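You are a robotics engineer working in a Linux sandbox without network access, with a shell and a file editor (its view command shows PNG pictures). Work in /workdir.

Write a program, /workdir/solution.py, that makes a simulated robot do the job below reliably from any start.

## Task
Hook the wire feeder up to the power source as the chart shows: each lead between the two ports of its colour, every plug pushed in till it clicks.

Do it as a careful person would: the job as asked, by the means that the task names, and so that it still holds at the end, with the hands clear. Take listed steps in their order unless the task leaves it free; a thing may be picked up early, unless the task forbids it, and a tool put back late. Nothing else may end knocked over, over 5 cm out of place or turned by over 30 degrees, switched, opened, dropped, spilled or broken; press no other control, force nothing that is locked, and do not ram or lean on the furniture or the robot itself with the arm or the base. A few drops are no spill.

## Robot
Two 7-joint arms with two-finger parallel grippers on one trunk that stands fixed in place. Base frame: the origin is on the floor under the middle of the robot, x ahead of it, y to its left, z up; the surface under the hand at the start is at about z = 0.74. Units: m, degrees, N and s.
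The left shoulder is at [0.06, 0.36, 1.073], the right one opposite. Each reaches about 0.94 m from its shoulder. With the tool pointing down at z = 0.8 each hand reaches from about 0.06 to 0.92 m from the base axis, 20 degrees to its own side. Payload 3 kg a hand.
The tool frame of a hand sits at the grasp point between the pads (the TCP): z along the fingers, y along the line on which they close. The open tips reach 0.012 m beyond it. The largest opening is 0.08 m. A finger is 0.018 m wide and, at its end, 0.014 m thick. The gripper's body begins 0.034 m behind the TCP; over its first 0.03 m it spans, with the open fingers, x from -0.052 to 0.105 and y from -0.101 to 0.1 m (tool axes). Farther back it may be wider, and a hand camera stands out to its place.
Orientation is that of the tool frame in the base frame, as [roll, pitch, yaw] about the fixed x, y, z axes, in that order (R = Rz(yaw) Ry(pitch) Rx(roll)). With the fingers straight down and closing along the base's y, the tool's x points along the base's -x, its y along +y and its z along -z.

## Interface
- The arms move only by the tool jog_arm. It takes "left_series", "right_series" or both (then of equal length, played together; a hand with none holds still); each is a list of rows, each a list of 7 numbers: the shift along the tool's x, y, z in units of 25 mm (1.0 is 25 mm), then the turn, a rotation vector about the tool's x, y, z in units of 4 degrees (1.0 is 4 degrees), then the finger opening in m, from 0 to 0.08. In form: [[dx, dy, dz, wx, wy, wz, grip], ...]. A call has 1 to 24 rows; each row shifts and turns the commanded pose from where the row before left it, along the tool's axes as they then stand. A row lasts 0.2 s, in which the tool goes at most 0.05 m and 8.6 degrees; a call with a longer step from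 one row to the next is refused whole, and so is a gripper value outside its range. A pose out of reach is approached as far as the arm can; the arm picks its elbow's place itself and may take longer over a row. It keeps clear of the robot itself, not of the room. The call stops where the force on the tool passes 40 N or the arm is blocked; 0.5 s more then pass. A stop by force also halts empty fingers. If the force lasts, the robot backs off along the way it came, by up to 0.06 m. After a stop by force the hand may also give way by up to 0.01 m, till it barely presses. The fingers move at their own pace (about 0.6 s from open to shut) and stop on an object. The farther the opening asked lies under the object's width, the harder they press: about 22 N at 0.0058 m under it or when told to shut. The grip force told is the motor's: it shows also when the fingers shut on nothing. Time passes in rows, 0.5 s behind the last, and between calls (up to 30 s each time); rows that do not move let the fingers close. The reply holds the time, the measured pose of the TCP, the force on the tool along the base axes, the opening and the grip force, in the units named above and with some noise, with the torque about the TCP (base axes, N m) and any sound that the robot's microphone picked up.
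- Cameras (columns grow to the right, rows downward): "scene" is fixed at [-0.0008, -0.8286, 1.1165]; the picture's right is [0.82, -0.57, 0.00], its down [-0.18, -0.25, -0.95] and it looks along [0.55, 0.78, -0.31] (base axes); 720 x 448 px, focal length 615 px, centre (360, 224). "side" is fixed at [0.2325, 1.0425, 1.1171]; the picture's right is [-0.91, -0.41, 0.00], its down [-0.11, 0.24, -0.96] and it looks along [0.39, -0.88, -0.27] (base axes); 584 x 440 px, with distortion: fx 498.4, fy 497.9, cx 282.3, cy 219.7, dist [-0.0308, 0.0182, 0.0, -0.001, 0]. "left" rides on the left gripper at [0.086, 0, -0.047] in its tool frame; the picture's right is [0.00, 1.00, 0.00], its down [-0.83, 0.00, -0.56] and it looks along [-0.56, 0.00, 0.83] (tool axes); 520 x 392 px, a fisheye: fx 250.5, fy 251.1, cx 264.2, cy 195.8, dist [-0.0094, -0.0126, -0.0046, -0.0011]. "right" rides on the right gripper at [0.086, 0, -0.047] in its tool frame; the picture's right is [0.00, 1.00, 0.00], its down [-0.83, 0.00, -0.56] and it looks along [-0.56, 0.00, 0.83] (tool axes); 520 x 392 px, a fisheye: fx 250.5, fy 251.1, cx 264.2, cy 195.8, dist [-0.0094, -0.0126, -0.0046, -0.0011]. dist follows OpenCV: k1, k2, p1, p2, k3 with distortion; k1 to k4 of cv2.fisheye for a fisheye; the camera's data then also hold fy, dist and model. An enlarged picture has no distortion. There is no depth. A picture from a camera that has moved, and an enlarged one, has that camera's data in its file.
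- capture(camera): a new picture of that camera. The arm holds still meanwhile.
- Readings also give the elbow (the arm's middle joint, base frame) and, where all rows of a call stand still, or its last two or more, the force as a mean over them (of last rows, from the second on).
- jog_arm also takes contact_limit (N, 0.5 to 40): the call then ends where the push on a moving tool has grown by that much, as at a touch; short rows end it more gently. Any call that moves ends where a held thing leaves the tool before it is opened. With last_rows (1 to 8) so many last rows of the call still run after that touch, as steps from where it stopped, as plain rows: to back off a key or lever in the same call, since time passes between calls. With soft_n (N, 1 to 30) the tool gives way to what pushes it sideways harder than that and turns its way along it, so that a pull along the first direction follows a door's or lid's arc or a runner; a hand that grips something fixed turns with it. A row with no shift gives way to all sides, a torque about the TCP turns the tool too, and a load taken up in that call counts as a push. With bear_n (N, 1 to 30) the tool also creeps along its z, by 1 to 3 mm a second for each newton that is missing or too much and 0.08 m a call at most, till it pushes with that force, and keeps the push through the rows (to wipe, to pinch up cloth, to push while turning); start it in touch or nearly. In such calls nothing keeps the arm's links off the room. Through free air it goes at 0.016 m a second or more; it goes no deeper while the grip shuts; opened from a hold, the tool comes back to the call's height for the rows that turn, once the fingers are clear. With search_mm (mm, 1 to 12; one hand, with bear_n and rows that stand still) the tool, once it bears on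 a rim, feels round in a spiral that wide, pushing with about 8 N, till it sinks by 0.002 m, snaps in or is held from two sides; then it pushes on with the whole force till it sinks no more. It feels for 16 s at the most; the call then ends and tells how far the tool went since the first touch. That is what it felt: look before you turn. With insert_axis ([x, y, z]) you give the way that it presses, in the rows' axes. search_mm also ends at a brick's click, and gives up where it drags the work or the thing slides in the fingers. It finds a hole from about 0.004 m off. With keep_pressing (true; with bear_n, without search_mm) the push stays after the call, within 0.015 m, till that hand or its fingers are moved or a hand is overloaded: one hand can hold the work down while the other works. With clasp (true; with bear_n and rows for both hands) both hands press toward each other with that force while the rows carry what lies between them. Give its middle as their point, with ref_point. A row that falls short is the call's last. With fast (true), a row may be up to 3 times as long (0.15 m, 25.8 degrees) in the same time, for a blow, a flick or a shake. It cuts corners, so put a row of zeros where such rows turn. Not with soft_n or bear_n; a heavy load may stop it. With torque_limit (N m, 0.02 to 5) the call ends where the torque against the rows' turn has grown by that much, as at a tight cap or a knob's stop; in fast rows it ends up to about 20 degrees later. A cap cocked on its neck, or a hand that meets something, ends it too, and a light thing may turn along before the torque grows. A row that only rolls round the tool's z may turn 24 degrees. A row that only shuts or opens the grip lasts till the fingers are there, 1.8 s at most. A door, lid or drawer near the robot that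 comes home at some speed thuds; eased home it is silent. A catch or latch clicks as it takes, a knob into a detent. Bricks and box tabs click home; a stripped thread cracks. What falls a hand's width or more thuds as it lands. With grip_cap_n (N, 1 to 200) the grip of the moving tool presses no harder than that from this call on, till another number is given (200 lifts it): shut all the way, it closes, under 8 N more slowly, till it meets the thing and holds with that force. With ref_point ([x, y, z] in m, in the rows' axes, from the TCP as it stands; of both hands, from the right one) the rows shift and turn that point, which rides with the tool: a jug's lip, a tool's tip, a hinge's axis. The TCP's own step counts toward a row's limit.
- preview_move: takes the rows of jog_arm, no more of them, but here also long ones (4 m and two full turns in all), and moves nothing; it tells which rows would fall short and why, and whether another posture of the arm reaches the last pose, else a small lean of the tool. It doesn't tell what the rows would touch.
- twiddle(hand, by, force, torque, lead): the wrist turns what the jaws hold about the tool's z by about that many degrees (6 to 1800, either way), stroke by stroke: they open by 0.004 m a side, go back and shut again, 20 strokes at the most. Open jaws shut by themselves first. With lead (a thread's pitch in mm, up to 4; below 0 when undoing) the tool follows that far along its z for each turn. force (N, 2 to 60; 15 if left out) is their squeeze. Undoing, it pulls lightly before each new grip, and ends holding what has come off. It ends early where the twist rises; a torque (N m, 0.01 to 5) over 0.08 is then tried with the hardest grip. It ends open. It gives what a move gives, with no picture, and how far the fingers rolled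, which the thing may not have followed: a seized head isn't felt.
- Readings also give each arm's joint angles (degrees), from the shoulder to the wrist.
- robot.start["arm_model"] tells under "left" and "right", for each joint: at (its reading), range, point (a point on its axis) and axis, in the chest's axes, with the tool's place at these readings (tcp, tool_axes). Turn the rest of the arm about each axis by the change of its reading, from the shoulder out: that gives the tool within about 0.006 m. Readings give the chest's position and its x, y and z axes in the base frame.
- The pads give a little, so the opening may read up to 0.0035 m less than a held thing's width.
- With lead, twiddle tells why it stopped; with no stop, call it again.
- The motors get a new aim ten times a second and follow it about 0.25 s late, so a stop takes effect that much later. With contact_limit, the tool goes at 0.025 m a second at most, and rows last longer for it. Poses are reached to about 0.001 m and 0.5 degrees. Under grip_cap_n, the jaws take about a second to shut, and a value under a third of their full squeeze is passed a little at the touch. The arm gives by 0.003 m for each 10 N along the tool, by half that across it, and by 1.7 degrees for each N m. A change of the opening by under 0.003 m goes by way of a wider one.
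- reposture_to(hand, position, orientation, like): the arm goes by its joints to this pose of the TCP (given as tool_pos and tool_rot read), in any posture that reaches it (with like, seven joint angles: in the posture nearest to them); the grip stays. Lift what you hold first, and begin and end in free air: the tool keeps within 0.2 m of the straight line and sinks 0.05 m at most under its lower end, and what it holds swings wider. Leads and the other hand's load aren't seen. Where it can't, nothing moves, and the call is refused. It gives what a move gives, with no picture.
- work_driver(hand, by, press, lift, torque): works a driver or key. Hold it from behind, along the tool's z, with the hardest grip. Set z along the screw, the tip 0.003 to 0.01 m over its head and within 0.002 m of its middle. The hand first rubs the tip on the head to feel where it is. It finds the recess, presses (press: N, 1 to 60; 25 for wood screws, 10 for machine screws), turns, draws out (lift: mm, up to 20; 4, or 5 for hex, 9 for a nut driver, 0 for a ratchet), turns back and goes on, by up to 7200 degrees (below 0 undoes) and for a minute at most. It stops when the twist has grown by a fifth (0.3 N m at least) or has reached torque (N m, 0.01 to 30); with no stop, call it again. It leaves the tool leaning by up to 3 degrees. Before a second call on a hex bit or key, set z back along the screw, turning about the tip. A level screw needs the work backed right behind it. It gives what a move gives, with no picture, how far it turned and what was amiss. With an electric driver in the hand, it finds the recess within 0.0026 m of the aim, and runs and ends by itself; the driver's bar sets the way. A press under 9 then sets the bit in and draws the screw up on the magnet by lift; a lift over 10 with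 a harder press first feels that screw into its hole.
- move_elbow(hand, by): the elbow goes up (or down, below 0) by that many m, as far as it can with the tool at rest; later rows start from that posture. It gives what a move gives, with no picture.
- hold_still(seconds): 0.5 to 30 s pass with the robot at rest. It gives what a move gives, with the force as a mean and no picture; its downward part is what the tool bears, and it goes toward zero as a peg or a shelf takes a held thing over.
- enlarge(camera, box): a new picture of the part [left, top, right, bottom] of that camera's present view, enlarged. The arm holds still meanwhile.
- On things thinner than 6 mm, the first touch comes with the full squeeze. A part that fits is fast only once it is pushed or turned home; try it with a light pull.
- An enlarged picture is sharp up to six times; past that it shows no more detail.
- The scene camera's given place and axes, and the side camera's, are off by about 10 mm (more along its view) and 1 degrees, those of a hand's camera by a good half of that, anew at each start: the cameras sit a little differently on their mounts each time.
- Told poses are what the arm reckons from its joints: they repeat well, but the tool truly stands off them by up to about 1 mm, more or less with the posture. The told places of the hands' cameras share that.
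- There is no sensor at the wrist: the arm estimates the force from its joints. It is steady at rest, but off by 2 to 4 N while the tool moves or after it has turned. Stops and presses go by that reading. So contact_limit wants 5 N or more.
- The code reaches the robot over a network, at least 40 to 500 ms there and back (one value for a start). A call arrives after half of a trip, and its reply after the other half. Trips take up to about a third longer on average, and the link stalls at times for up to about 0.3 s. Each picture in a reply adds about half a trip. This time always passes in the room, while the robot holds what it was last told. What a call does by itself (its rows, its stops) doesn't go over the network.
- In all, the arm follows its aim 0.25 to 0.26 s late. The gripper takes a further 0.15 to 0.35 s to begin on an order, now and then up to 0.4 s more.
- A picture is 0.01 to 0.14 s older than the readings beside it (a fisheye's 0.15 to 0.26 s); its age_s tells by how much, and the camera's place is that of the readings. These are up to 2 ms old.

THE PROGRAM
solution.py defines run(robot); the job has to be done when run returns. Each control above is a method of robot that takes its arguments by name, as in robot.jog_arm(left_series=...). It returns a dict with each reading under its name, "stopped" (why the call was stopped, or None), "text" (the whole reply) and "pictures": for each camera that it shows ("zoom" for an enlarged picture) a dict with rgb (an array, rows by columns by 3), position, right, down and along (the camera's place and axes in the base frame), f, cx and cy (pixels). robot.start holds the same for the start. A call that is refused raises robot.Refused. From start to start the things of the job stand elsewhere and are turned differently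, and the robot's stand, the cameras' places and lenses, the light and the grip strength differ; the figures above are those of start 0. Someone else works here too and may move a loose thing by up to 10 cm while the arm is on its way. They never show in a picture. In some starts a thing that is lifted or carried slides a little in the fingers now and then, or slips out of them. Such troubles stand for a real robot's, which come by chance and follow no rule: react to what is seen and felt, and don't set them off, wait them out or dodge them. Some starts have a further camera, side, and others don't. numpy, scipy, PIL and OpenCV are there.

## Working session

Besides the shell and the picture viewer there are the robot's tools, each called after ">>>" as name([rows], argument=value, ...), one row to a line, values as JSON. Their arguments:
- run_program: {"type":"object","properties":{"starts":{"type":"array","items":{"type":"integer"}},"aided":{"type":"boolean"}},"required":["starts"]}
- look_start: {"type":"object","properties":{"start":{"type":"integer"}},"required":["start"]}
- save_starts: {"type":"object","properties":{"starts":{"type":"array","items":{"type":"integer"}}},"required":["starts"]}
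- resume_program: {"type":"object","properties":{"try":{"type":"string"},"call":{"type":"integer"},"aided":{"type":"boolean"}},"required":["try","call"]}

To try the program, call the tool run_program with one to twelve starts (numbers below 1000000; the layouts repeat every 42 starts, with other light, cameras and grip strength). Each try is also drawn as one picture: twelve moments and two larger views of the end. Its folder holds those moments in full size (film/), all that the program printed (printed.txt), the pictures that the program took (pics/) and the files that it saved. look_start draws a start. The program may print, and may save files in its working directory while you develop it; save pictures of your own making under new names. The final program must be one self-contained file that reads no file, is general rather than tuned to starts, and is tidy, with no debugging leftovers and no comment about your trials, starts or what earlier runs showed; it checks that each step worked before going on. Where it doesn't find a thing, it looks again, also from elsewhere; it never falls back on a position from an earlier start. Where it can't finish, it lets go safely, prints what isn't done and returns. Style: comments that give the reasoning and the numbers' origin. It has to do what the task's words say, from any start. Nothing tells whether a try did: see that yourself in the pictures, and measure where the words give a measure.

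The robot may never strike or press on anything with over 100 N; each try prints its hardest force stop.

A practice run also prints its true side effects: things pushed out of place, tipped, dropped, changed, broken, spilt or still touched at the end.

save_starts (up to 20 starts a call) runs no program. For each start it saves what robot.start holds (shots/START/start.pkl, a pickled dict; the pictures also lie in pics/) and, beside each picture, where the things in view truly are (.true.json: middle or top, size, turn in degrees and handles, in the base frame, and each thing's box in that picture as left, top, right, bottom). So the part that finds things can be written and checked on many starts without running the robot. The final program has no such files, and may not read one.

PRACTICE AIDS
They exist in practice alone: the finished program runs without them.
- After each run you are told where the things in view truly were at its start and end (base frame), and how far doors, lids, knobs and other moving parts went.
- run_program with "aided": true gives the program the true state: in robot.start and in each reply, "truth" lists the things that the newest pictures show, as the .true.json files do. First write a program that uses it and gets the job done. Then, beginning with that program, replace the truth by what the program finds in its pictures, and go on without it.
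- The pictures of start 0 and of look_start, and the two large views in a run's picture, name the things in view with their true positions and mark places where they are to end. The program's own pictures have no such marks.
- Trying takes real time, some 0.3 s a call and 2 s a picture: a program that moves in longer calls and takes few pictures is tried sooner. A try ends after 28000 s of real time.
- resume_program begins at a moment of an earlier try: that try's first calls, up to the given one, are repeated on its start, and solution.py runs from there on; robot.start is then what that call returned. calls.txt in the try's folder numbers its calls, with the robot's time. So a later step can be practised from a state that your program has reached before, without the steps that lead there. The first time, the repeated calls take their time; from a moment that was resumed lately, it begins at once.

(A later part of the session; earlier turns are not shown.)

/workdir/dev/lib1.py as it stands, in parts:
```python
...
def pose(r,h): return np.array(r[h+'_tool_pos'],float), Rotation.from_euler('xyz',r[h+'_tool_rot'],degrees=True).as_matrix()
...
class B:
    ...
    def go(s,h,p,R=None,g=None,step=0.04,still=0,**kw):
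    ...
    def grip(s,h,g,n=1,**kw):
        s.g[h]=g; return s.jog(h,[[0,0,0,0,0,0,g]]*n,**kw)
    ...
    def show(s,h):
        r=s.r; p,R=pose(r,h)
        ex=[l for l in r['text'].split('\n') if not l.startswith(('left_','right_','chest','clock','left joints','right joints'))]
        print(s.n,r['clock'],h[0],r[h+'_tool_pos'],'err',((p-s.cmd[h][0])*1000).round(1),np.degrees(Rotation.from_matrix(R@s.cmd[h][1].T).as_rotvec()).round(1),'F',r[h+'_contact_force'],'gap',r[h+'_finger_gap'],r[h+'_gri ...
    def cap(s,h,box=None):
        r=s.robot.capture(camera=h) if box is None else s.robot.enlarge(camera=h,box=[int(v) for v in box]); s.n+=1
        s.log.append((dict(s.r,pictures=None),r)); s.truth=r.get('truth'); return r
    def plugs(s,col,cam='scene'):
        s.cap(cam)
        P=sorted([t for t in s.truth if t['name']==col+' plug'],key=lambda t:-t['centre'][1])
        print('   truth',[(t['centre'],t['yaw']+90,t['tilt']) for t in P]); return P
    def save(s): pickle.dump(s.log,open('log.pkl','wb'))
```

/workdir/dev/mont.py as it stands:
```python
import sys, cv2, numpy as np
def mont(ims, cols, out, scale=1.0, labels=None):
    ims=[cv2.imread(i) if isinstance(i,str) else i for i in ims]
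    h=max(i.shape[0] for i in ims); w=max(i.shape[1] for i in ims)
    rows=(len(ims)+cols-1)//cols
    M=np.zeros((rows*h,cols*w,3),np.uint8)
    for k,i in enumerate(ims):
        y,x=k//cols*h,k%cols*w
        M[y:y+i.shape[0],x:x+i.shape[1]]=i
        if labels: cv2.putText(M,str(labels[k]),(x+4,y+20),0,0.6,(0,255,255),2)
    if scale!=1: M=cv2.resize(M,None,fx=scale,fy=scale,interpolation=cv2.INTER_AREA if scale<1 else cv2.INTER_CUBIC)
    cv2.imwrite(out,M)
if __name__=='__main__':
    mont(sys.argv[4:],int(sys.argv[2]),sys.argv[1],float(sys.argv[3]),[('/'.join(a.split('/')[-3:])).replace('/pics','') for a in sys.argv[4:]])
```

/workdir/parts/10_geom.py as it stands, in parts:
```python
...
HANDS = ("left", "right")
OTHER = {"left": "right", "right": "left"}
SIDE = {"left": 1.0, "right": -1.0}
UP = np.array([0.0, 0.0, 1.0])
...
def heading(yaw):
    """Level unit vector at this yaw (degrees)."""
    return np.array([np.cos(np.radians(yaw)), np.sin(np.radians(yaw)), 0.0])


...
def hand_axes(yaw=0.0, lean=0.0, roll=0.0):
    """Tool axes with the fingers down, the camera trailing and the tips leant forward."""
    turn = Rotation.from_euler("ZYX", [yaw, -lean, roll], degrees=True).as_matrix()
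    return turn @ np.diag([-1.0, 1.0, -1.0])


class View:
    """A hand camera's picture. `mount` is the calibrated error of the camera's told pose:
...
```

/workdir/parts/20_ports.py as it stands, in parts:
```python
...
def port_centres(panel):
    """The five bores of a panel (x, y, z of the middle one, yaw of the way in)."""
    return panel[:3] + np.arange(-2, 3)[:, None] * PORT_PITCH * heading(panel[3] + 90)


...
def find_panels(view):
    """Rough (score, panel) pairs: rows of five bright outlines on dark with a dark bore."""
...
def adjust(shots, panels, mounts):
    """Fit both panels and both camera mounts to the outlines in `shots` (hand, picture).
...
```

View /tmp/m1.png

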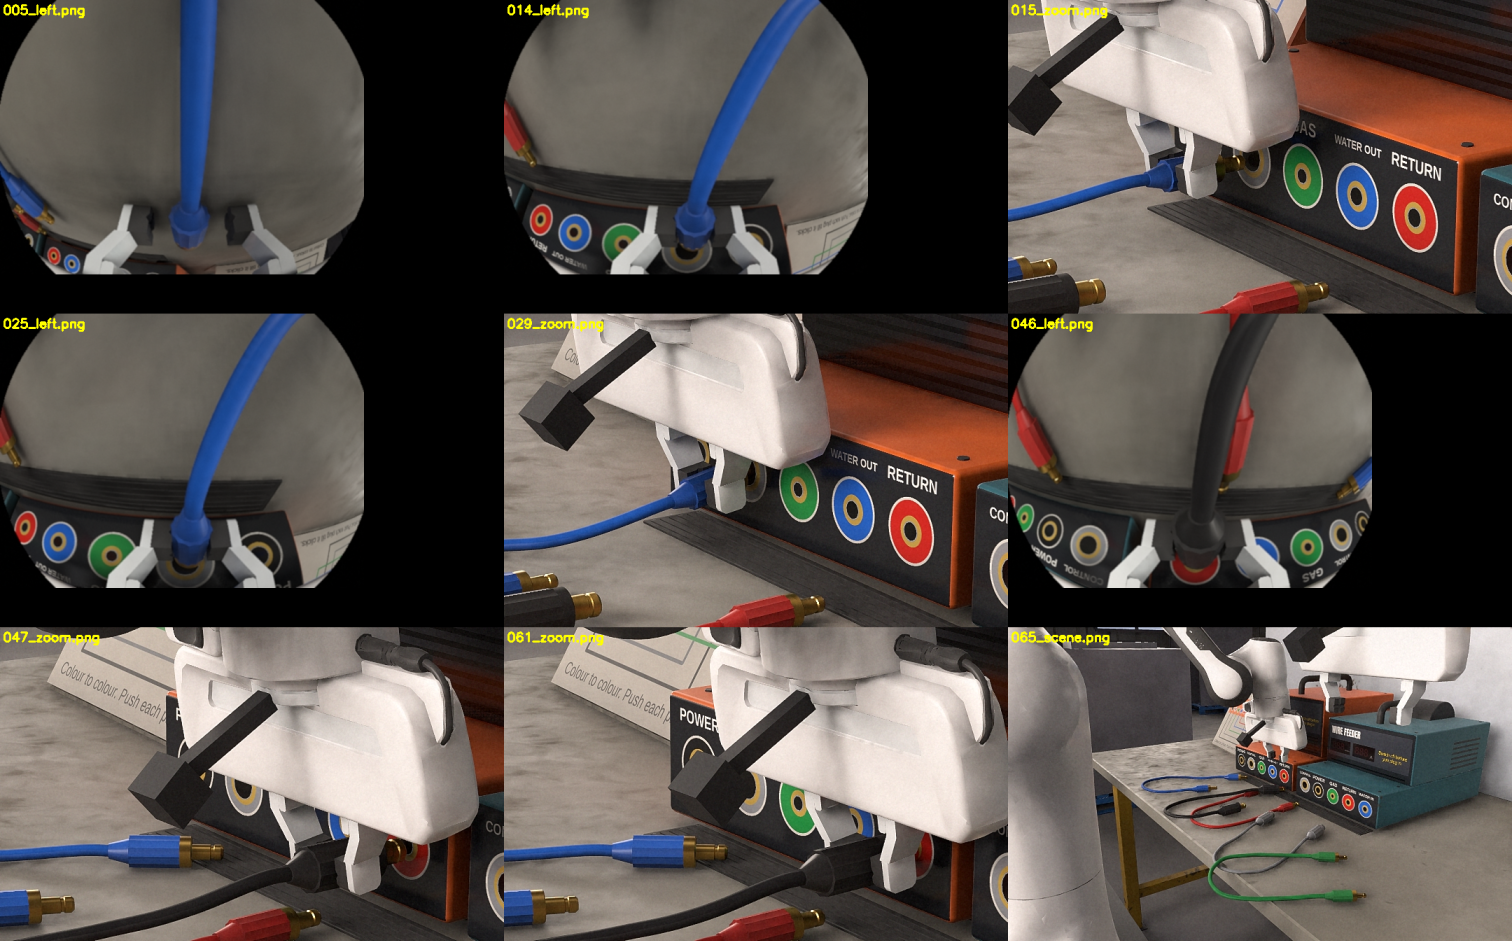

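```bash
cd /workdir; sed -i "s/'left joints','right joints'/'stop'/" dev/lib1.py; cat parts/10_geom.py parts/20_ports.py dev/lib1.py - > solution.py <<'E'
def run(robot):
    b=B(robot)
    panels=[np.array([0.67922118, 0.12662897, 0.78031986, 2.15193374]), np.array([ 0.6802911 , -0.16016794,  0.78031986,  0.17662458])]
    for col,idx,m,k,h in [('black',0,0,4,'left'),('black',1,1,3,'right'),('green',1,1,2,'right'),('blue',0,0,1,'left'),('grey',1,1,4,'right')]:
        o=OTHER[h]
        b.go(o,[0.4,0.5*SIDE[o],1.0],hand_axes())
        t=b.plugs(col)[idx]; c=np.array(t['centre']); yaw=t['yaw']+90; L=t['size'][2]
        off=-0.009; dz=0.7555-c[2]
        g=c+off*heading(yaw)+dz*UP
        b.go(h,g+0.06*UP,hand_axes(yaw,8),0.04)
        b.go(h,g,step=0.01,still=1)
        b.grip(h,0)
        b.go(h,g+0.05*UP,step=0.015)
        port=port_centres(panels[m])[k]; a=heading(panels[m][3])
        touch=port-a*(L/2-off)+dz*UP
        R=hand_axes(panels[m][3],8)
        b.go(h,touch-0.03*a+0.03*UP,R,step=0.02)
        b.go(h,touch-0.005*a,R,step=0.02,still=2)
        b.plugs(col,h); print('port',port)
        for i in range(13):
            b.go(h,touch+0.002*(i+1)*a,R,step=0.003)
            if b.r['stopped'] or b.r[h+'_contact_force'][0]<-22: break
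        b.plugs(col,h)
        b.go(h,pose(b.r,h)[0]-0.003*a)
        b.go(h,b.cmd[h][0]+0.003*a)
        b.grip(h,0.034)
        b.go(h,b.cmd[h][0]+0.08*UP,step=0.02)
        b.plugs(col,h)
    b.plugs(col)
    b.save()
E
```

```text
(no output)
```

>>> run_program(starts=[0], aided=true)

```text
start 0: the program ran to its end; ended at 116 s after 100 calls; force stops 0; side effects: none; picture: runs/005_start0/film.png
truly, at the start (base frame, m): blue water hose middle [0.369, 0.22, 0.744]; blue plug middle [0.505, 0.276, 0.749], turned -93.0 degrees; blue plug middle [0.5, 0.152, 0.749], turned -93.0 degrees; black welding cable middle [0.358, 0.043, 0.743]; black plug middle [0.494, 0.097, 0.752], turned -94.0 degrees; black plug middle [0.487, -0.027, 0.753], turned -93.0 degrees; red water hose middle [0.471, -0.033, 0.745]; red plug middle [0.602, 0.037, 0.749], turned -87.0 degrees; red plug middle [0.609, -0.087, 0.749], turned -87.0 degrees; grey control lead middle [0.418, -0.223, 0.745]; grey plug middle [0.519, -0.118, 0.751], turned -69.0 degrees; grey plug middle [0.563, -0.234, 0.751], turned -69.0 degrees; green gas hose middle [0.373, -0.302, 0.747]; green plug middle [0.516, -0.325, 0.749], turned -127.0 degrees; green plug middle [0.449, -0.432, 0.749], turned -122.0 degrees; power source middle [0.874, 0.132, 0.886], turned -88.0 degrees
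truly, at the end (base frame, m): blue water hose middle [0.472, 0.122, 0.748]; blue plug middle [0.636, 0.074, 0.751], turned -114.0 degrees; blue plug middle [0.542, 0.087, 0.75], turned -76.0 degrees; black welding cable middle [0.527, 0.041, 0.75]; black plug middle [0.638, 0.211, 0.754], turned -48.0 degrees; black plug middle [0.635, -0.116, 0.756], turned -115.0 degrees; red water hose middle [0.474, -0.019, 0.745]; red plug middle [0.608, 0.037, 0.75], turned -96.0 degrees; red plug middle [0.608, -0.086, 0.749], turned -90.0 degrees; grey control lead middle [0.481, -0.14, 0.751]; grey plug middle [0.528, -0.101, 0.751], turned -100.0 degrees; grey plug middle [0.634, -0.059, 0.756], turned -53.0 degrees; green gas hose middle [0.471, -0.17, 0.748]; green plug middle [0.532, -0.304, 0.749], turned 57.0 degrees; green plug middle [0.641, -0.16, 0.75], turned 76.0 degrees; wire feeder middle [0.875, -0.159, 0.866], turned -90.0 degrees
0.2371, 0.756] err [0.4 0.1 0.5] [ 0.   0.2 -0.1] F [-2.1, -2.0, -0.4] gap 0.0211 21.9  ["right joints allow a turn about the tool's z of: [180.0, -250.0]"]
86 103.2 r [0.5551, -0.238, 0.8057] err [ 0.5 -0.8  0.2] [-0.   0.3 -0.1] F [-0.7, -0.2, -1.8] gap 0.0211 22.0  ["right joints allow a turn about the tool's z of: [170.0, -250.0]"]
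87 105.8 r [0.6104, -0.0606, 0.8157] err [ 0.4 -0.2  0.9] [-0.1 -0.2  0. ] F [-2.5, -1.7, -2.1] gap 0.0211 21.9  ["right joints allow a turn about the tool's z of: [120.0, -280.0]"]
88 107.2 r [0.6357, -0.0608, 0.7849] err [ 0.7 -0.5  0.1] [-0.1 -0.2  0.1] F [-1.7, -1.8, -2.4] gap 0.0211 21.8  ["right joints allow a turn about the tool's z of: [120.0, -280.0]"]
   truth [([0.644, -0.061, 0.78], 1.0, 90), ([0.527, -0.102, 0.751], -7.0, 90)]
port [ 0.68   -0.0602  0.7803]
90 108.5 r [0.64, -0.0601, 0.7849] err [-2.   0.2  0.1] [-0.2 -0.1  0.1] F [-8.3, -1.3, -0.9] gap 0.0211 22.3  ["right joints allow a turn about the tool's z of: [120.0, -270.0]"]
91 109.3 r [0.6401, -0.0599, 0.7848] err [-3.9  0.4 -0. ] [-0.2 -0.   0.1] F [-14.3, -1.9, 0.8] gap 0.0211 22.1  ["right joints allow a turn about the tool's z of: [120.0, -270.0]"]
92 110.1 r [0.6402, -0.0596, 0.7849] err [-5.8  0.7  0.1] [-0.3  0.2  0.1] F [-17.3, -1.9, 0.0] gap 0.0207 22.4  ["right joints allow a turn about the tool's z of: [120.0, -270.0]"]
93 110.9 r [0.6406, -0.0595, 0.7842] err [-7.4  0.8 -0.6] [-0.2  0.6 -0. ] F [-23.4, -1.7, 0.7] gap 0.0211 21.6  ["right joints allow a turn about the tool's z of: [120.0, -270.0]"]
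   truth [([0.649, -0.06, 0.779], 0.0, 91), ([0.527, -0.102, 0.751], -8.0, 90)]
95 111.8 r [0.6382, -0.0601, 0.7848] err [ 0.6 -0.6  0.6] [ 0.1 -0.1  0. ] F [-1.6, -0.5, -1.7] gap 0.0211 21.7  ["right joints allow a turn about the tool's z of: [120.0, -280.0]"]
96 112.6 r [0.6408, -0.0596, 0.7846] err [ 0.2 -0.1  0.4] [0.1 0.  0. ] F [-2.8, -0.7, -1.2] gap 0.0211 22.0  ["right joints allow a turn about the tool's z of: [120.0, -270.0]"]
97 113.8 r [0.6409, -0.0597, 0.7847] err [ 0.3 -0.2  0.5] [0.1 0.  0. ] F [-1.7, -0.4, -1.2] gap 0.034 0.0  ["right joints allow a turn about the tool's z of: [120.0, -270.0]"]
98 115.2 r [0.6406, -0.0602, 0.8647] err [ 0.  -0.7  0.5] [0.  0.  0.1] F [-1.6, -1.2, -0.4] gap 0.034 0.0  ["right joints allow a turn about the tool's z of: [120.0, -270.0]"]
   truth [([0.634, -0.059, 0.756], 37.0, 79), ([0.528, -0.101, 0.751], -10.0, 90)]
   truth [([0.634, -0.059, 0.756], 37.0, 79), ([0.528, -0.101, 0.751], -10.0, 90)]
```

```bash
cd /workdir; sed -E 's/\] \[[^]]*\] F/] F/' runs/005_start0/printed.txt | head -95; cd runs/005_start0/pics;  python ../../../dev/mont.py /tmp/m1.png 2 0.8 $(ls *scene.png | tail -4)
```

```text
1 2.1 r [0.3999, -0.5003, 1.0003] err [-0.1 -0.3  0.3] F [-1.0, -1.3, -0.5] gap 0.0799 0.0  ["right joints allow a turn about the tool's z of: [190.0, -230.0]"]
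   truth [([0.494, 0.097, 0.752], -4.0, 90), ([0.487, -0.027, 0.753], -3.0, 88)]
3 4.3 l [0.4848, 0.0979, 0.8158] err [-0.2  0.3  0.3] F [3.1, -0.3, 1.0] gap 0.0401 0.0  ["left joints allow a turn about the tool's z of: [290.0, -140.0]"]
4 6.3 l [0.4847, 0.0978, 0.7551] err [-0.3  0.2 -0.4] F [2.3, 0.5, 1.1] gap 0.0401 0.0  ["left joints allow a turn about the tool's z of: [290.0, -140.0]"]
5 7.5 l [0.4847, 0.0978, 0.755] err [-0.3  0.2 -0.5] F [2.1, 1.0, 1.1] gap 0.0241 22.3  ["left joints allow a turn about the tool's z of: [290.0, -140.0]"]
6 8.8 l [0.4848, 0.0972, 0.8052] err [-0.2 -0.4 -0.3] F [2.4, 0.6, -0.3] gap 0.0241 22.6  ["left joints allow a turn about the tool's z of: [290.0, -140.0]"]
7 11.2 l [0.599, 0.2238, 0.8139] err [-0.5  0.1  0.1] F [1.9, -0.9, 0.7] gap 0.0241 22.0  ["left joints allow a turn about the tool's z of: [270.0, -140.0]"]
8 12.6 l [0.6242, 0.2244, 0.7836] err [-0.3 -0.2 -0.2] F [1.4, -1.4, 0.8] gap 0.0241 21.5  ["left joints allow a turn about the tool's z of: [270.0, -140.0]"]
   truth [([0.634, 0.225, 0.781], 2.0, 90), ([0.49, -0.024, 0.753], -36.0, 90)]
port [0.6755 0.2266 0.7803]
10 14.0 l [0.6281, 0.225, 0.7834] err [-3.4  0.1 -0.4] F [-7.0, -0.4, 0.2] gap 0.0241 22.3  ["left joints allow a turn about the tool's z of: [270.0, -140.0]"]
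11 14.8 l [0.6281, 0.225, 0.7833] err [-5.4  0.  -0.5] F [-12.7, -0.7, 2.3] gap 0.0241 21.7  ["left joints allow a turn about the tool's z of: [270.0, -140.0]"]
12 15.6 l [0.6286, 0.2248, 0.7829] err [-6.9 -0.3 -0.9] F [-18.0, 0.1, 3.6] gap 0.0241 22.1  ["left joints allow a turn about the tool's z of: [270.0, -140.0]"]
13 16.4 l [0.6288, 0.2247, 0.7822] err [-8.7 -0.4 -1.6] F [-22.0, 0.1, 2.9] gap 0.0241 22.1  ["left joints allow a turn about the tool's z of: [270.0, -140.0]"]
14 17.1 l [0.6301, 0.2247, 0.7811] err [-9.4 -0.5 -2.7] F [-23.6, 1.4, 1.6] gap 0.0241 21.7  ["left joints allow a turn about the tool's z of: [270.0, -140.0]"]
   truth [([0.638, 0.225, 0.779], 2.0, 92), ([0.491, -0.024, 0.753], -36.0, 90)]
16 18.1 l [0.6273, 0.2244, 0.7817] err [ 0.2 -0.2  0.6] F [2.3, 1.0, -0.9] gap 0.0241 21.8  ["left joints allow a turn about the tool's z of: [270.0, -140.0]"]
17 18.9 l [0.6298, 0.2246, 0.7814] err [-0.3 -0.1  0.3] F [0.7, 0.6, -0.8] gap 0.0241 21.9  ["left joints allow a turn about the tool's z of: [270.0, -140.0]"]
18 20.4 l [0.6299, 0.2247, 0.7814] err [-0.2  0.   0.3] F [2.0, 0.1, 0.0] gap 0.034 0.1  ["left joints allow a turn about the tool's z of: [270.0, -140.0]"]
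19 21.8 l [0.6295, 0.2245, 0.8611] err [-0.6 -0.2  0. ] F [1.8, 0.4, -0.2] gap 0.034 0.0  ["left joints allow a turn about the tool's z of: [260.0, -140.0]"]
   truth [([0.637, 0.217, 0.754], 6.0, 93), ([0.491, -0.023, 0.753], -36.0, 90)]
21 24.5 l [0.3995, 0.4991, 0.9997] err [-0.5 -0.9 -0.3] F [3.0, 0.0, 0.7] gap 0.034 0.0  ["left joints allow a turn about the tool's z of: [230.0, -190.0]"]
   truth [([0.637, 0.217, 0.754], 6.0, 93), ([0.491, -0.023, 0.753], -36.0, 90)]
23 28.8 r [0.4845, -0.0188, 0.8158] err [ 0.8 -1.1  0.3] F [-1.5, -0.5, -0.2] gap 0.0401 0.0  ["right joints allow a turn about the tool's z of: [80.0, -330.0]"]
24 31.5 r [0.4837, -0.0174, 0.756] err [-0.   0.3  0.5] F [0.4, -1.0, 0.0] gap 0.0401 0.0  ["right joints allow a turn about the tool's z of: [80.0, -330.0]"]
25 32.7 r [0.4837, -0.0174, 0.7558] err [-0.   0.3  0.3] F [0.2, -0.9, -0.2] gap 0.0241 22.2  ["right joints allow a turn about the tool's z of: [80.0, -330.0]"]
26 34.1 r [0.4836, -0.0182, 0.8058] err [-0.1 -0.5  0.3] F [-0.3, -1.6, -1.5] gap 0.0241 22.0  ["right joints allow a turn about the tool's z of: [80.0, -330.0]"]
27 36.3 r [0.6038, -0.1103, 0.8135] err [-0.3  0.1  0.7] F [-2.3, -0.7, -2.4] gap 0.0241 22.3  ["right joints allow a turn about the tool's z of: [130.0, -280.0]"]
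28 37.7 r [0.6292, -0.1103, 0.7829] err [0.1 0.  0.1] F [-0.2, -0.8, -2.2] gap 0.0241 22.1  ["right joints allow a turn about the tool's z of: [130.0, -270.0]"]
   truth [([0.638, 0.211, 0.754], 42.0, 93), ([0.639, -0.111, 0.779], 0.0, 90)]
port [ 0.6801 -0.1102  0.7803]
30 39.0 r [0.6334, -0.1102, 0.783] err [-2.7  0.1  0.2] F [-7.3, -0.5, -1.3] gap 0.0241 21.8  ["right joints allow a turn about the tool's z of: [130.0, -270.0]"]
31 39.8 r [0.6334, -0.1101, 0.783] err [-4.7  0.2  0.2] F [-16.2, -3.0, 0.8] gap 0.0241 22.5  ["right joints allow a turn about the tool's z of: [130.0, -270.0]"]
32 40.6 r [0.6335, -0.11, 0.7828] err [-6.6  0.3 -0. ] F [-22.5, -3.6, 2.4] gap 0.0241 22.1  ["right joints allow a turn about the tool's z of: [130.0, -270.0]"]
   truth [([0.638, 0.211, 0.754], 42.0, 93), ([0.643, -0.11, 0.779], 0.0, 90)]
34 41.5 r [0.6307, -0.1104, 0.7834] err [ 0.2 -0.4  0.6] F [-0.7, -0.8, -0.7] gap 0.0241 22.1  ["right joints allow a turn about the tool's z of: [130.0, -270.0]"]
35 42.3 r [0.6334, -0.11, 0.7829] err [-0.1  0.   0.1] F [-2.4, -1.0, -0.2] gap 0.0241 22.0  ["right joints allow a turn about the tool's z of: [130.0, -270.0]"]
36 43.7 r [0.6334, -0.11, 0.7838] err [-0.1  0.   1. ] F [-1.6, -2.0, 0.7] gap 0.034 0.1  ["right joints allow a turn about the tool's z of: [130.0, -270.0]"]
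37 45.1 r [0.6335, -0.1104, 0.864] err [ 0.  -0.4  1.2] F [-3.4, -1.1, -1.3] gap 0.034 0.0  ["right joints allow a turn about the tool's z of: [130.0, -270.0]"]
   truth [([0.638, 0.211, 0.754], 42.0, 93), ([0.636, -0.112, 0.757], -29.0, 84)]
39 46.1 l [0.3996, 0.4999, 1.0] err [-0.4 -0.1  0. ] F [2.5, -0.2, 1.3] gap 0.034 0.1  ["left joints allow a turn about the tool's z of: [230.0, -190.0]"]
   truth [([0.516, -0.325, 0.749], -37.0, 90), ([0.449, -0.432, 0.749], -32.0, 90)]
41 49.0 r [0.4412, -0.4274, 0.816] err [-0.2 -0.2  0.5] F [0.8, 0.4, 0.5] gap 0.0401 0.1  ["right joints allow a turn about the tool's z of: [150.0, -290.0]"]
42 51.0 r [0.4413, -0.4272, 0.7563] err [-0.1  0.   0.8] F [-1.2, -2.2, -0.5] gap 0.0401 0.1  ["right joints allow a turn about the tool's z of: [160.0, -300.0]"]
43 52.1 r [0.4413, -0.4272, 0.7562] err [-0.1  0.   0.7] F [-1.4, -2.0, -0.6] gap 0.017 22.1  ["right joints allow a turn about the tool's z of: [160.0, -300.0]"]
44 53.5 r [0.4412, -0.4273, 0.8066] err [-0.2 -0.1  1.1] F [0.9, -2.6, -2.8] gap 0.0167 22.4  ["right joints allow a turn about the tool's z of: [150.0, -290.0]"]
45 57.3 r [0.6098, -0.1604, 0.8173] err [ 0.5 -0.   0.5] F [-2.5, 0.4, -1.8] gap 0.0167 21.8  ["right joints allow a turn about the tool's z of: [140.0, -270.0]"]
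46 58.7 r [0.634, -0.1605, 0.7874] err [-0.3 -0.2  0.6] F [-2.9, 0.7, -1.3] gap 0.0167 22.1  ["right joints allow a turn about the tool's z of: [140.0, -270.0]"]
   truth [([0.643, -0.161, 0.779], 0.0, 91), ([0.527, -0.31, 0.749], 151.0, 90)]
port [ 0.6803 -0.1602  0.7803]
48 60.0 r [0.6392, -0.1601, 0.7875] err [-2.1  0.2  0.7] F [-10.5, 0.1, 0.0] gap 0.0167 21.7  ["right joints allow a turn about the tool's z of: [140.0, -270.0]"]
49 60.8 r [0.6393, -0.16, 0.7873] err [-4.   0.3  0.5] F [-18.7, -1.6, 2.8] gap 0.0167 21.6  ["right joints allow a turn about the tool's z of: [140.0, -270.0]"]
50 61.6 r [0.6393, -0.1602, 0.7867] err [-6.   0.1 -0.1] F [-20.8, -1.1, 2.5] gap 0.0167 21.8  ["right joints allow a turn about the tool's z of: [140.0, -270.0]"]
51 62.4 r [0.6402, -0.1598, 0.7852] err [-7.1  0.5 -1.6] F [-25.4, -2.2, 0.0] gap 0.0167 21.9  ["right joints allow a turn about the tool's z of: [140.0, -270.0]"]
   truth [([0.648, -0.16, 0.778], -1.0, 94), ([0.527, -0.31, 0.749], 151.0, 90)]
53 63.4 r [0.6379, -0.1593, 0.7859] err [0.7 0.5 0.7] F [-2.5, -0.4, -2.2] gap 0.0167 22.3  ["right joints allow a turn about the tool's z of: [140.0, -270.0]"]
54 64.2 r [0.6398, -0.1601, 0.7859] err [-0.4 -0.3  0.7] F [-4.9, 0.0, -0.9] gap 0.0167 22.3  ["right joints allow a turn about the tool's z of: [140.0, -270.0]"]
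55 65.3 r [0.6405, -0.1592, 0.7858] err [0.3 0.6 0.6] F [-2.9, 0.2, -1.1] gap 0.0337 0.0  ["right joints allow a turn about the tool's z of: [140.0, -270.0]"]
56 66.7 r [0.6405, -0.1601, 0.865] err [ 0.3 -0.3 -0.2] F [-1.4, -0.7, -0.3] gap 0.0337 0.0  ["right joints allow a turn about the tool's z of: [140.0, -270.0]"]
   truth [([0.64, -0.165, 0.75], 177.0, 94), ([0.529, -0.305, 0.749], 151.0, 90)]
58 69.7 r [0.4004, -0.4995, 1.0012] err [0.4 0.5 1.2] F [-0.7, 0.4, -1.4] gap 0.0337 0.0  ["right joints allow a turn about the tool's z of: [190.0, -230.0]"]
   truth [([0.506, 0.275, 0.75], 21.0, 90), ([0.541, 0.09, 0.75], 13.0, 90)]
60 72.0 l [0.4973, 0.2715, 0.8156] err [-0.3 -0.3  0.1] F [1.8, 0.5, 1.4] gap 0.0401 0.1  ["left joints allow a turn about the tool's z of: [290.0, -130.0]"]
61 74.0 l [0.4978, 0.2719, 0.7556] err [0.2 0.1 0.1] F [2.8, -0.2, 1.1] gap 0.0401 0.1  ["left joints allow a turn about the tool's z of: [300.0, -140.0]"]
62 75.4 l [0.4978, 0.2719, 0.7557] err [0.2 0.1 0.2] F [2.5, 0.4, 1.1] gap 0.018 21.8  ["left joints allow a turn about the tool's z of: [300.0, -140.0]"]
63 76.8 l [0.4975, 0.2715, 0.8054] err [-0.1 -0.3 -0.1] F [2.9, -0.6, 0.5] gap 0.018 21.9  ["left joints allow a turn about the tool's z of: [290.0, -130.0]"]
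64 79.8 l [0.6091, 0.0741, 0.8166] err [-0.   0.1  0.8] F [1.9, 0.3, -0.7] gap 0.018 22.5  ["left joints allow a turn about the tool's z of: [280.0, -120.0]"]
65 81.2 l [0.6344, 0.0749, 0.7855] err [ 0.3  0.  -0.3] F [2.4, -0.1, 0.2] gap 0.018 21.9  ["left joints allow a turn about the tool's z of: [280.0, -120.0]"]
   truth [([0.542, 0.088, 0.75], 13.0, 90), ([0.643, 0.075, 0.779], 2.0, 90)]
port [0.6811 0.0767 0.7803]
67 82.5 l [0.6396, 0.0752, 0.7862] err [-1.5  0.   0.4] F [-3.7, 1.4, 0.0] gap 0.018 21.6  ["left joints allow a turn about the tool's z of: [280.0, -120.0]"]
68 83.3 l [0.6396, 0.0751, 0.7861] err [-3.5 -0.1  0.3] F [-9.8, 1.8, 2.2] gap 0.018 21.9  ["left joints allow a turn about the tool's z of: [280.0, -120.0]"]
69 84.1 l [0.6399, 0.0749, 0.7855] err [-5.2 -0.4 -0.3] F [-12.0, 1.6, 1.6] gap 0.018 22.0  ["left joints allow a turn about the tool's z of: [280.0, -120.0]"]
70 84.9 l [0.6402, 0.0748, 0.7841] err [-6.9 -0.6 -1.7] F [-18.2, 4.3, 2.5] gap 0.018 22.6  ["left joints allow a turn about the tool's z of: [280.0, -120.0]"]
71 85.7 l [0.641, 0.075, 0.783] err [-8.1 -0.5 -2.8] F [-19.9, 2.0, 0.4] gap 0.018 21.5  ["left joints allow a turn about the tool's z of: [280.0, -120.0]"]
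72 86.5 l [0.642, 0.0748, 0.7823] err [-9.1 -0.7 -3.5] F [-20.6, 2.5, 0.0] gap 0.018 22.0  ["left joints allow a turn about the tool's z of: [280.0, -120.0]"]
73 87.3 l [0.6443, 0.0748, 0.7823] err [-8.8 -0.8 -3.5] F [-21.6, 2.9, 0.8] gap 0.018 22.3  ["left joints allow a turn about the tool's z of: [280.0, -120.0]"]
74 88.1 l [0.6453, 0.0748, 0.7822] err [-9.8 -0.9 -3.6] F [-23.1, 3.0, 0.5] gap 0.018 22.2  ["left joints allow a turn about the tool's z of: [270.0, -120.0]"]
   truth [([0.541, 0.089, 0.75], 13.0, 90), ([0.648, 0.075, 0.775], 2.0, 96)]
76 89.2 l [0.6429, 0.0746, 0.7831] err [ 0.6 -0.1  0.9] F [3.2, 0.2, 0.7] gap 0.018 21.9  ["left joints allow a turn about the tool's z of: [280.0, -120.0]"]
77 90.0 l [0.6452, 0.0747, 0.7825] err [-0.1 -0.1  0.3] F [0.2, -0.1, -0.1] gap 0.018 22.2  ["left joints allow a turn about the tool's z of: [280.0, -120.0]"]
78 91.2 l [0.6453, 0.0747, 0.7826] err [ 0.  -0.1  0.4] F [1.6, 0.0, 0.5] gap 0.034 0.1  ["left joints allow a turn about the tool's z of: [280.0, -120.0]"]
79 92.6 l [0.645, 0.0749, 0.8625] err [-0.3  0.1  0.3] F [2.8, 0.7, -0.1] gap 0.034 0.0  ["left joints allow a turn about the tool's z of: [270.0, -120.0]"]
   truth [([0.542, 0.088, 0.75], 14.0, 90), ([0.636, 0.074, 0.751], -24.0, 93)]
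81 95.9 l [0.4005, 0.5002, 1.0004] err [0.5 0.2 0.4] F [1.1, -1.1, 0.8] gap 0.034 0.0  ["left joints allow a turn about the tool's z of: [230.0, -190.0]"]
   truth [([0.519, -0.118, 0.751], 21.0, 90), ([0.563, -0.234, 0.751], 21.0, 90)]
83 98.4 r [0.5546, -0.2369, 0.8159] err [0.  0.3 0.4] F [-2.9, -2.0, -1.4] gap 0.0398 0.0  ["right joints allow a turn about the tool's z of: [170.0, -250.0]"]
84 100.4 r [0.555, -0.2371, 0.756] err [0.4 0.1 0.5] F [-2.3, -1.7, -0.4] gap 0.0398 0.0  ["right joints allow a turn about the tool's z of: [180.0, -250.0]"]
85 101.8 r [0.555, -0.2371, 0.756] err [0.4 0.1 0.5] F [-2.1, -2.0, -0.4] gap 0.0211 21.9  ["right joints allow a turn about the tool's z of: [180.0, -250.0]"]
86 103.2 r [0.5551, -0.238, 0.8057] err [ 0.5 -0.8  0.2] F [-0.7, -0.2, -1.8] gap 0.0211 22.0  ["right joints allow a turn about the tool's z of: [170.0, -250.0]"]
87 105.8 r [0.6104, -0.0606, 0.8157] err [ 0.4 -0.2  0.9] F [-2.5, -1.7, -2.1] gap 0.0211 21.9  ["right joints allow a turn about the tool's z of: [120.0, -280.0]"]
88 107.2 r [0.6357, -0.0608, 0.7849] err [ 0.7 -0.5  0.1] F [-1.7, -1.8, -2.4] gap 0.0211 21.8  ["right joints allow a turn about the tool's z of: [120.0, -280.0]"]
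   truth [([0.644, -0.061, 0.78], 1.0, 90), ([0.527, -0.102, 0.751], -7.0, 90)]
port [ 0.68   -0.0602  0.7803]
90 108.5 r [0.64, -0.0601, 0.7849] err [-2.   0.2  0.1] F [-8.3, -1.3, -0.9] gap 0.0211 22.3  ["right joints allow a turn about the tool's z of: [120.0, -270.0]"]
```

View /tmp/m1.png

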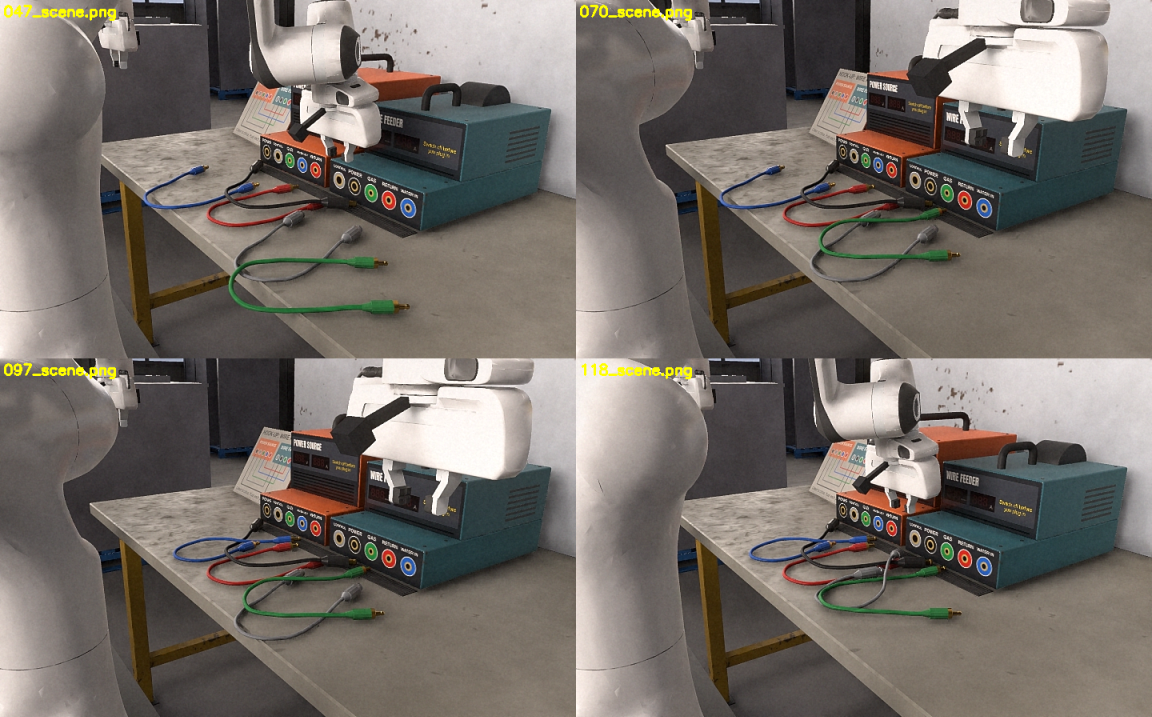

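```bash
cd /workdir; python - <<'E'
s=open('dev/lib1.py').read()
s=s.replace("'clock','stop'","'clock','stop','left joints','right joints'")
s+='''
_LOG=open('log.txt','w')
_print=print
def print(*a): _print(*a,file=_LOG,flush=True)
'''
open('dev/lib1.py','w').write(s)
E
cat parts/10_geom.py parts/20_ports.py dev/lib1.py - > solution.py <<'E'
def run(robot):
    b=B(robot)
    Z=np.zeros(6); shots=[]; found=[]
    home={'left':[0.38,0.22,0.98],'right':[0.38,-0.30,0.98]}
    for h in HANDS:
        b.go(h,home[h],hand_axes(0,10),still=3)
    for h in HANDS:
        p=b.cap(h)['pictures'][h]; shots.append((h,p)); f=find_panels(View(p,Z)); print(f); found+=f
    found.sort(key=lambda f:-f[0])
    a=found[0][1]; c=next(p for s,p in found if abs(p[1]-a[1])>0.2)
    panels=sorted([a,c],key=lambda p:-p[1])
    for h,panel in zip(HANDS,panels):
        o=OTHER[h]
        b.go(o,[0.35,SIDE[o]*0.5,1.0],hand_axes())
        for yaw,lean,roll,side,back,up in [(0,5,0,0,0.13,0.12),(30,12,0,0,0.14,0.08),(0,10,30,0.03,0.12,0.12),(0,30,0,0,0.14,0.11),(0,10,-30,-0.03,0.12,0.12),(-30,12,0,0,0.14,0.08),(0,-12,0,0,0.12,0.14),(0,15,0,0.05,0.08,0.05),(0,15,0,-0.05,0.08,0.05)]:
            p=panel[:3]-back*heading(panel[3]+yaw)+up*UP+side*heading(90)
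            b.go(h,p,hand_axes(panel[3]+yaw,lean,roll),still=4)
            shots.append((h,b.cap(h)['pictures'][h]))
        b.go(h,home[h],hand_axes())
    pickle.dump((shots,panels),open('cal.pkl','wb'))
    panels,mounts,_=adjust(shots,panels,{h:Z for h in HANDS}); print('CAL',panels,mounts)
    for col,idx,m,k,h in [('blue',1,0,1,'left')]:
        o=OTHER[h]
        b.go(o,[0.4,0.5*SIDE[o],1.0],hand_axes())
        t=b.plugs(col,h)[idx]; c=np.array(t['centre']); yaw=t['yaw']+90; L=t['size'][2]
        off=-0.009; dz=0.7555-c[2]
        g=c+off*heading(yaw)+dz*UP
        b.go(h,g+0.06*UP,hand_axes(yaw,8),0.04)
        b.go(h,g,step=0.01,still=1)
        b.grip(h,0)
        b.go(h,g+0.05*UP,step=0.015)
        port=port_centres(panels[m])[k]; a=heading(panels[m][3]); side=heading(panels[m][3]+90)
        touch=port-a*(L/2-off)+dz*UP
        R=hand_axes(panels[m][3],8)
        b.go(h,touch-0.03*a+0.03*UP,R,step=0.02)
        b.go(h,touch-0.005*a,R,step=0.02,still=2)
        b.plugs(col,h); print('port',port,'touch',touch)
        for dy,dz in [(0,-1),(0,0),(0,1),(0,2),(0,3),(1,2),(1,1),(1,0),(-1,0),(-1,1),(-1,2),(2,1),(-2,1)]:
            o=(dy*side+dz*UP)/1000
            b.go(h,touch+o-0.004*a,still=1)
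            if dy==0: b.cap(h,[200,280,340,390]); print([t for t in b.truth if t['name']=='blue plug' and t['centre'][2]>0.77])
            b.go(h,touch+o+0.004*a,step=0.003)
            p=pose(b.r,h)[0]-touch
            print('PROBE',dy,dz,np.array([p@a,p@side,p[2]])*1000,b.r[h+'_contact_force'])
            b.go(h,touch+o-0.004*a)
    b.save()
E
```

```text
(no output)
```

>>> run_program(starts=[0,1], aided=true)

```text
start 0: the program ran to its end; ended at 119 s after 97 calls; force stops 0; side effects: hook supply b is still touched; picture: runs/006_start0/film.png
truly, at the start (base frame, m): blue water hose middle [0.369, 0.22, 0.744]; blue plug middle [0.505, 0.276, 0.749], turned -93.0 degrees; blue plug middle [0.5, 0.152, 0.749], turned -93.0 degrees; black welding cable middle [0.358, 0.043, 0.743]; black plug middle [0.494, 0.097, 0.752], turned -94.0 degrees; black plug middle [0.487, -0.027, 0.753], turned -93.0 degrees; red water hose middle [0.471, -0.033, 0.745]; red plug middle [0.602, 0.037, 0.749], turned -87.0 degrees; red plug middle [0.609, -0.087, 0.749], turned -87.0 degrees; grey control lead middle [0.418, -0.223, 0.745]; grey plug middle [0.519, -0.118, 0.751], turned -69.0 degrees; grey plug middle [0.563, -0.234, 0.751], turned -69.0 degrees; green gas hose middle [0.373, -0.302, 0.747]; green plug middle [0.516, -0.325, 0.749], turned -127.0 degrees; green plug middle [0.449, -0.432, 0.749], turned -122.0 degrees; power source middle [0.874, 0.132, 0.886], turned -88.0 degrees
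truly, at the end (base frame, m): blue water hose middle [0.465, 0.12, 0.757]; blue plug middle [0.509, 0.281, 0.75], turned -51.0 degrees; blue plug middle [0.642, 0.072, 0.782], turned -88.0 degrees; black welding cable middle [0.358, 0.043, 0.743]; black plug middle [0.494, 0.096, 0.753], turned -94.0 degrees; black plug middle [0.487, -0.027, 0.753], turned -93.0 degrees; red water hose middle [0.471, -0.033, 0.745]; red plug middle [0.602, 0.037, 0.749], turned -87.0 degrees; red plug middle [0.609, -0.087, 0.749], turned -87.0 degrees; grey control lead middle [0.418, -0.223, 0.745]; grey plug middle [0.519, -0.118, 0.751], turned -69.0 degrees; grey plug middle [0.563, -0.234, 0.751], turned -69.0 degrees; green gas hose middle [0.373, -0.302, 0.747]; green plug middle [0.516, -0.325, 0.749], turned -127.0 degrees; green plug middle [0.449, -0.432, 0.749], turned -122.0 degrees; power source middle [0.874, 0.132, 0.886], turned -88.0 degrees

start 1: the program ran to its end; ended at 121 s after 97 calls; force stops 0; side effects: hook supply b is still touched; picture: runs/006_start1/film.png
truly, at the start (base frame, m): blue water hose middle [0.297, 0.302, 0.745]; blue plug middle [0.443, 0.28, 0.749], turned -123.0 degrees; blue plug middle [0.375, 0.176, 0.749], turned -123.0 degrees; black welding cable middle [0.267, 0.047, 0.746]; black plug middle [0.401, 0.11, 0.752], turned -90.0 degrees; black plug middle [0.402, -0.014, 0.752], turned -90.0 degrees; red water hose middle [0.276, -0.155, 0.749]; red plug middle [0.396, -0.069, 0.749], turned -77.0 degrees; red plug middle [0.421, -0.19, 0.749], turned -84.0 degrees; grey control lead middle [0.272, -0.163, 0.745]; grey plug middle [0.414, -0.131, 0.751], turned -101.0 degrees; grey plug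 middle [0.387, -0.253, 0.751], turned -102.0 degrees; green gas hose middle [0.403, -0.479, 0.745]; green plug middle [0.546, -0.442, 0.749], turned -100.0 degrees; green plug middle [0.523, -0.564, 0.749], turned -100.0 degrees; power source middle [0.719, 0.029, 0.886], turned -90.0 degrees
truly, at the end (base frame, m): blue water hose middle [0.353, 0.098, 0.757]; blue plug middle [0.448, 0.275, 0.75], turned -51.0 degrees; blue plug middle [0.485, -0.021, 0.783], turned -90.0 degrees; black welding cable middle [0.267, 0.047, 0.746]; black plug middle [0.401, 0.11, 0.752], turned -90.0 degrees; black plug middle [0.402, -0.014, 0.752], turned -90.0 degrees; red water hose middle [0.276, -0.155, 0.749]; red plug middle [0.396, -0.069, 0.749], turned -77.0 degrees; red plug middle [0.421, -0.19, 0.749], turned -84.0 degrees; grey control lead middle [0.272, -0.163, 0.745]; grey plug middle [0.414, -0.131, 0.751], turned -101.0 degrees; grey plug middle [0.387, -0.253, 0.751], turned -102.0 degrees; green gas hose middle [0.403, -0.479, 0.745]; green plug middle [0.546, -0.442, 0.749], turned -100.0 degrees; green plug middle [0.523, -0.564, 0.749], turned -100.0 degrees; power source middle [0.719, 0.029, 0.886], turned -90.0 degrees
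```

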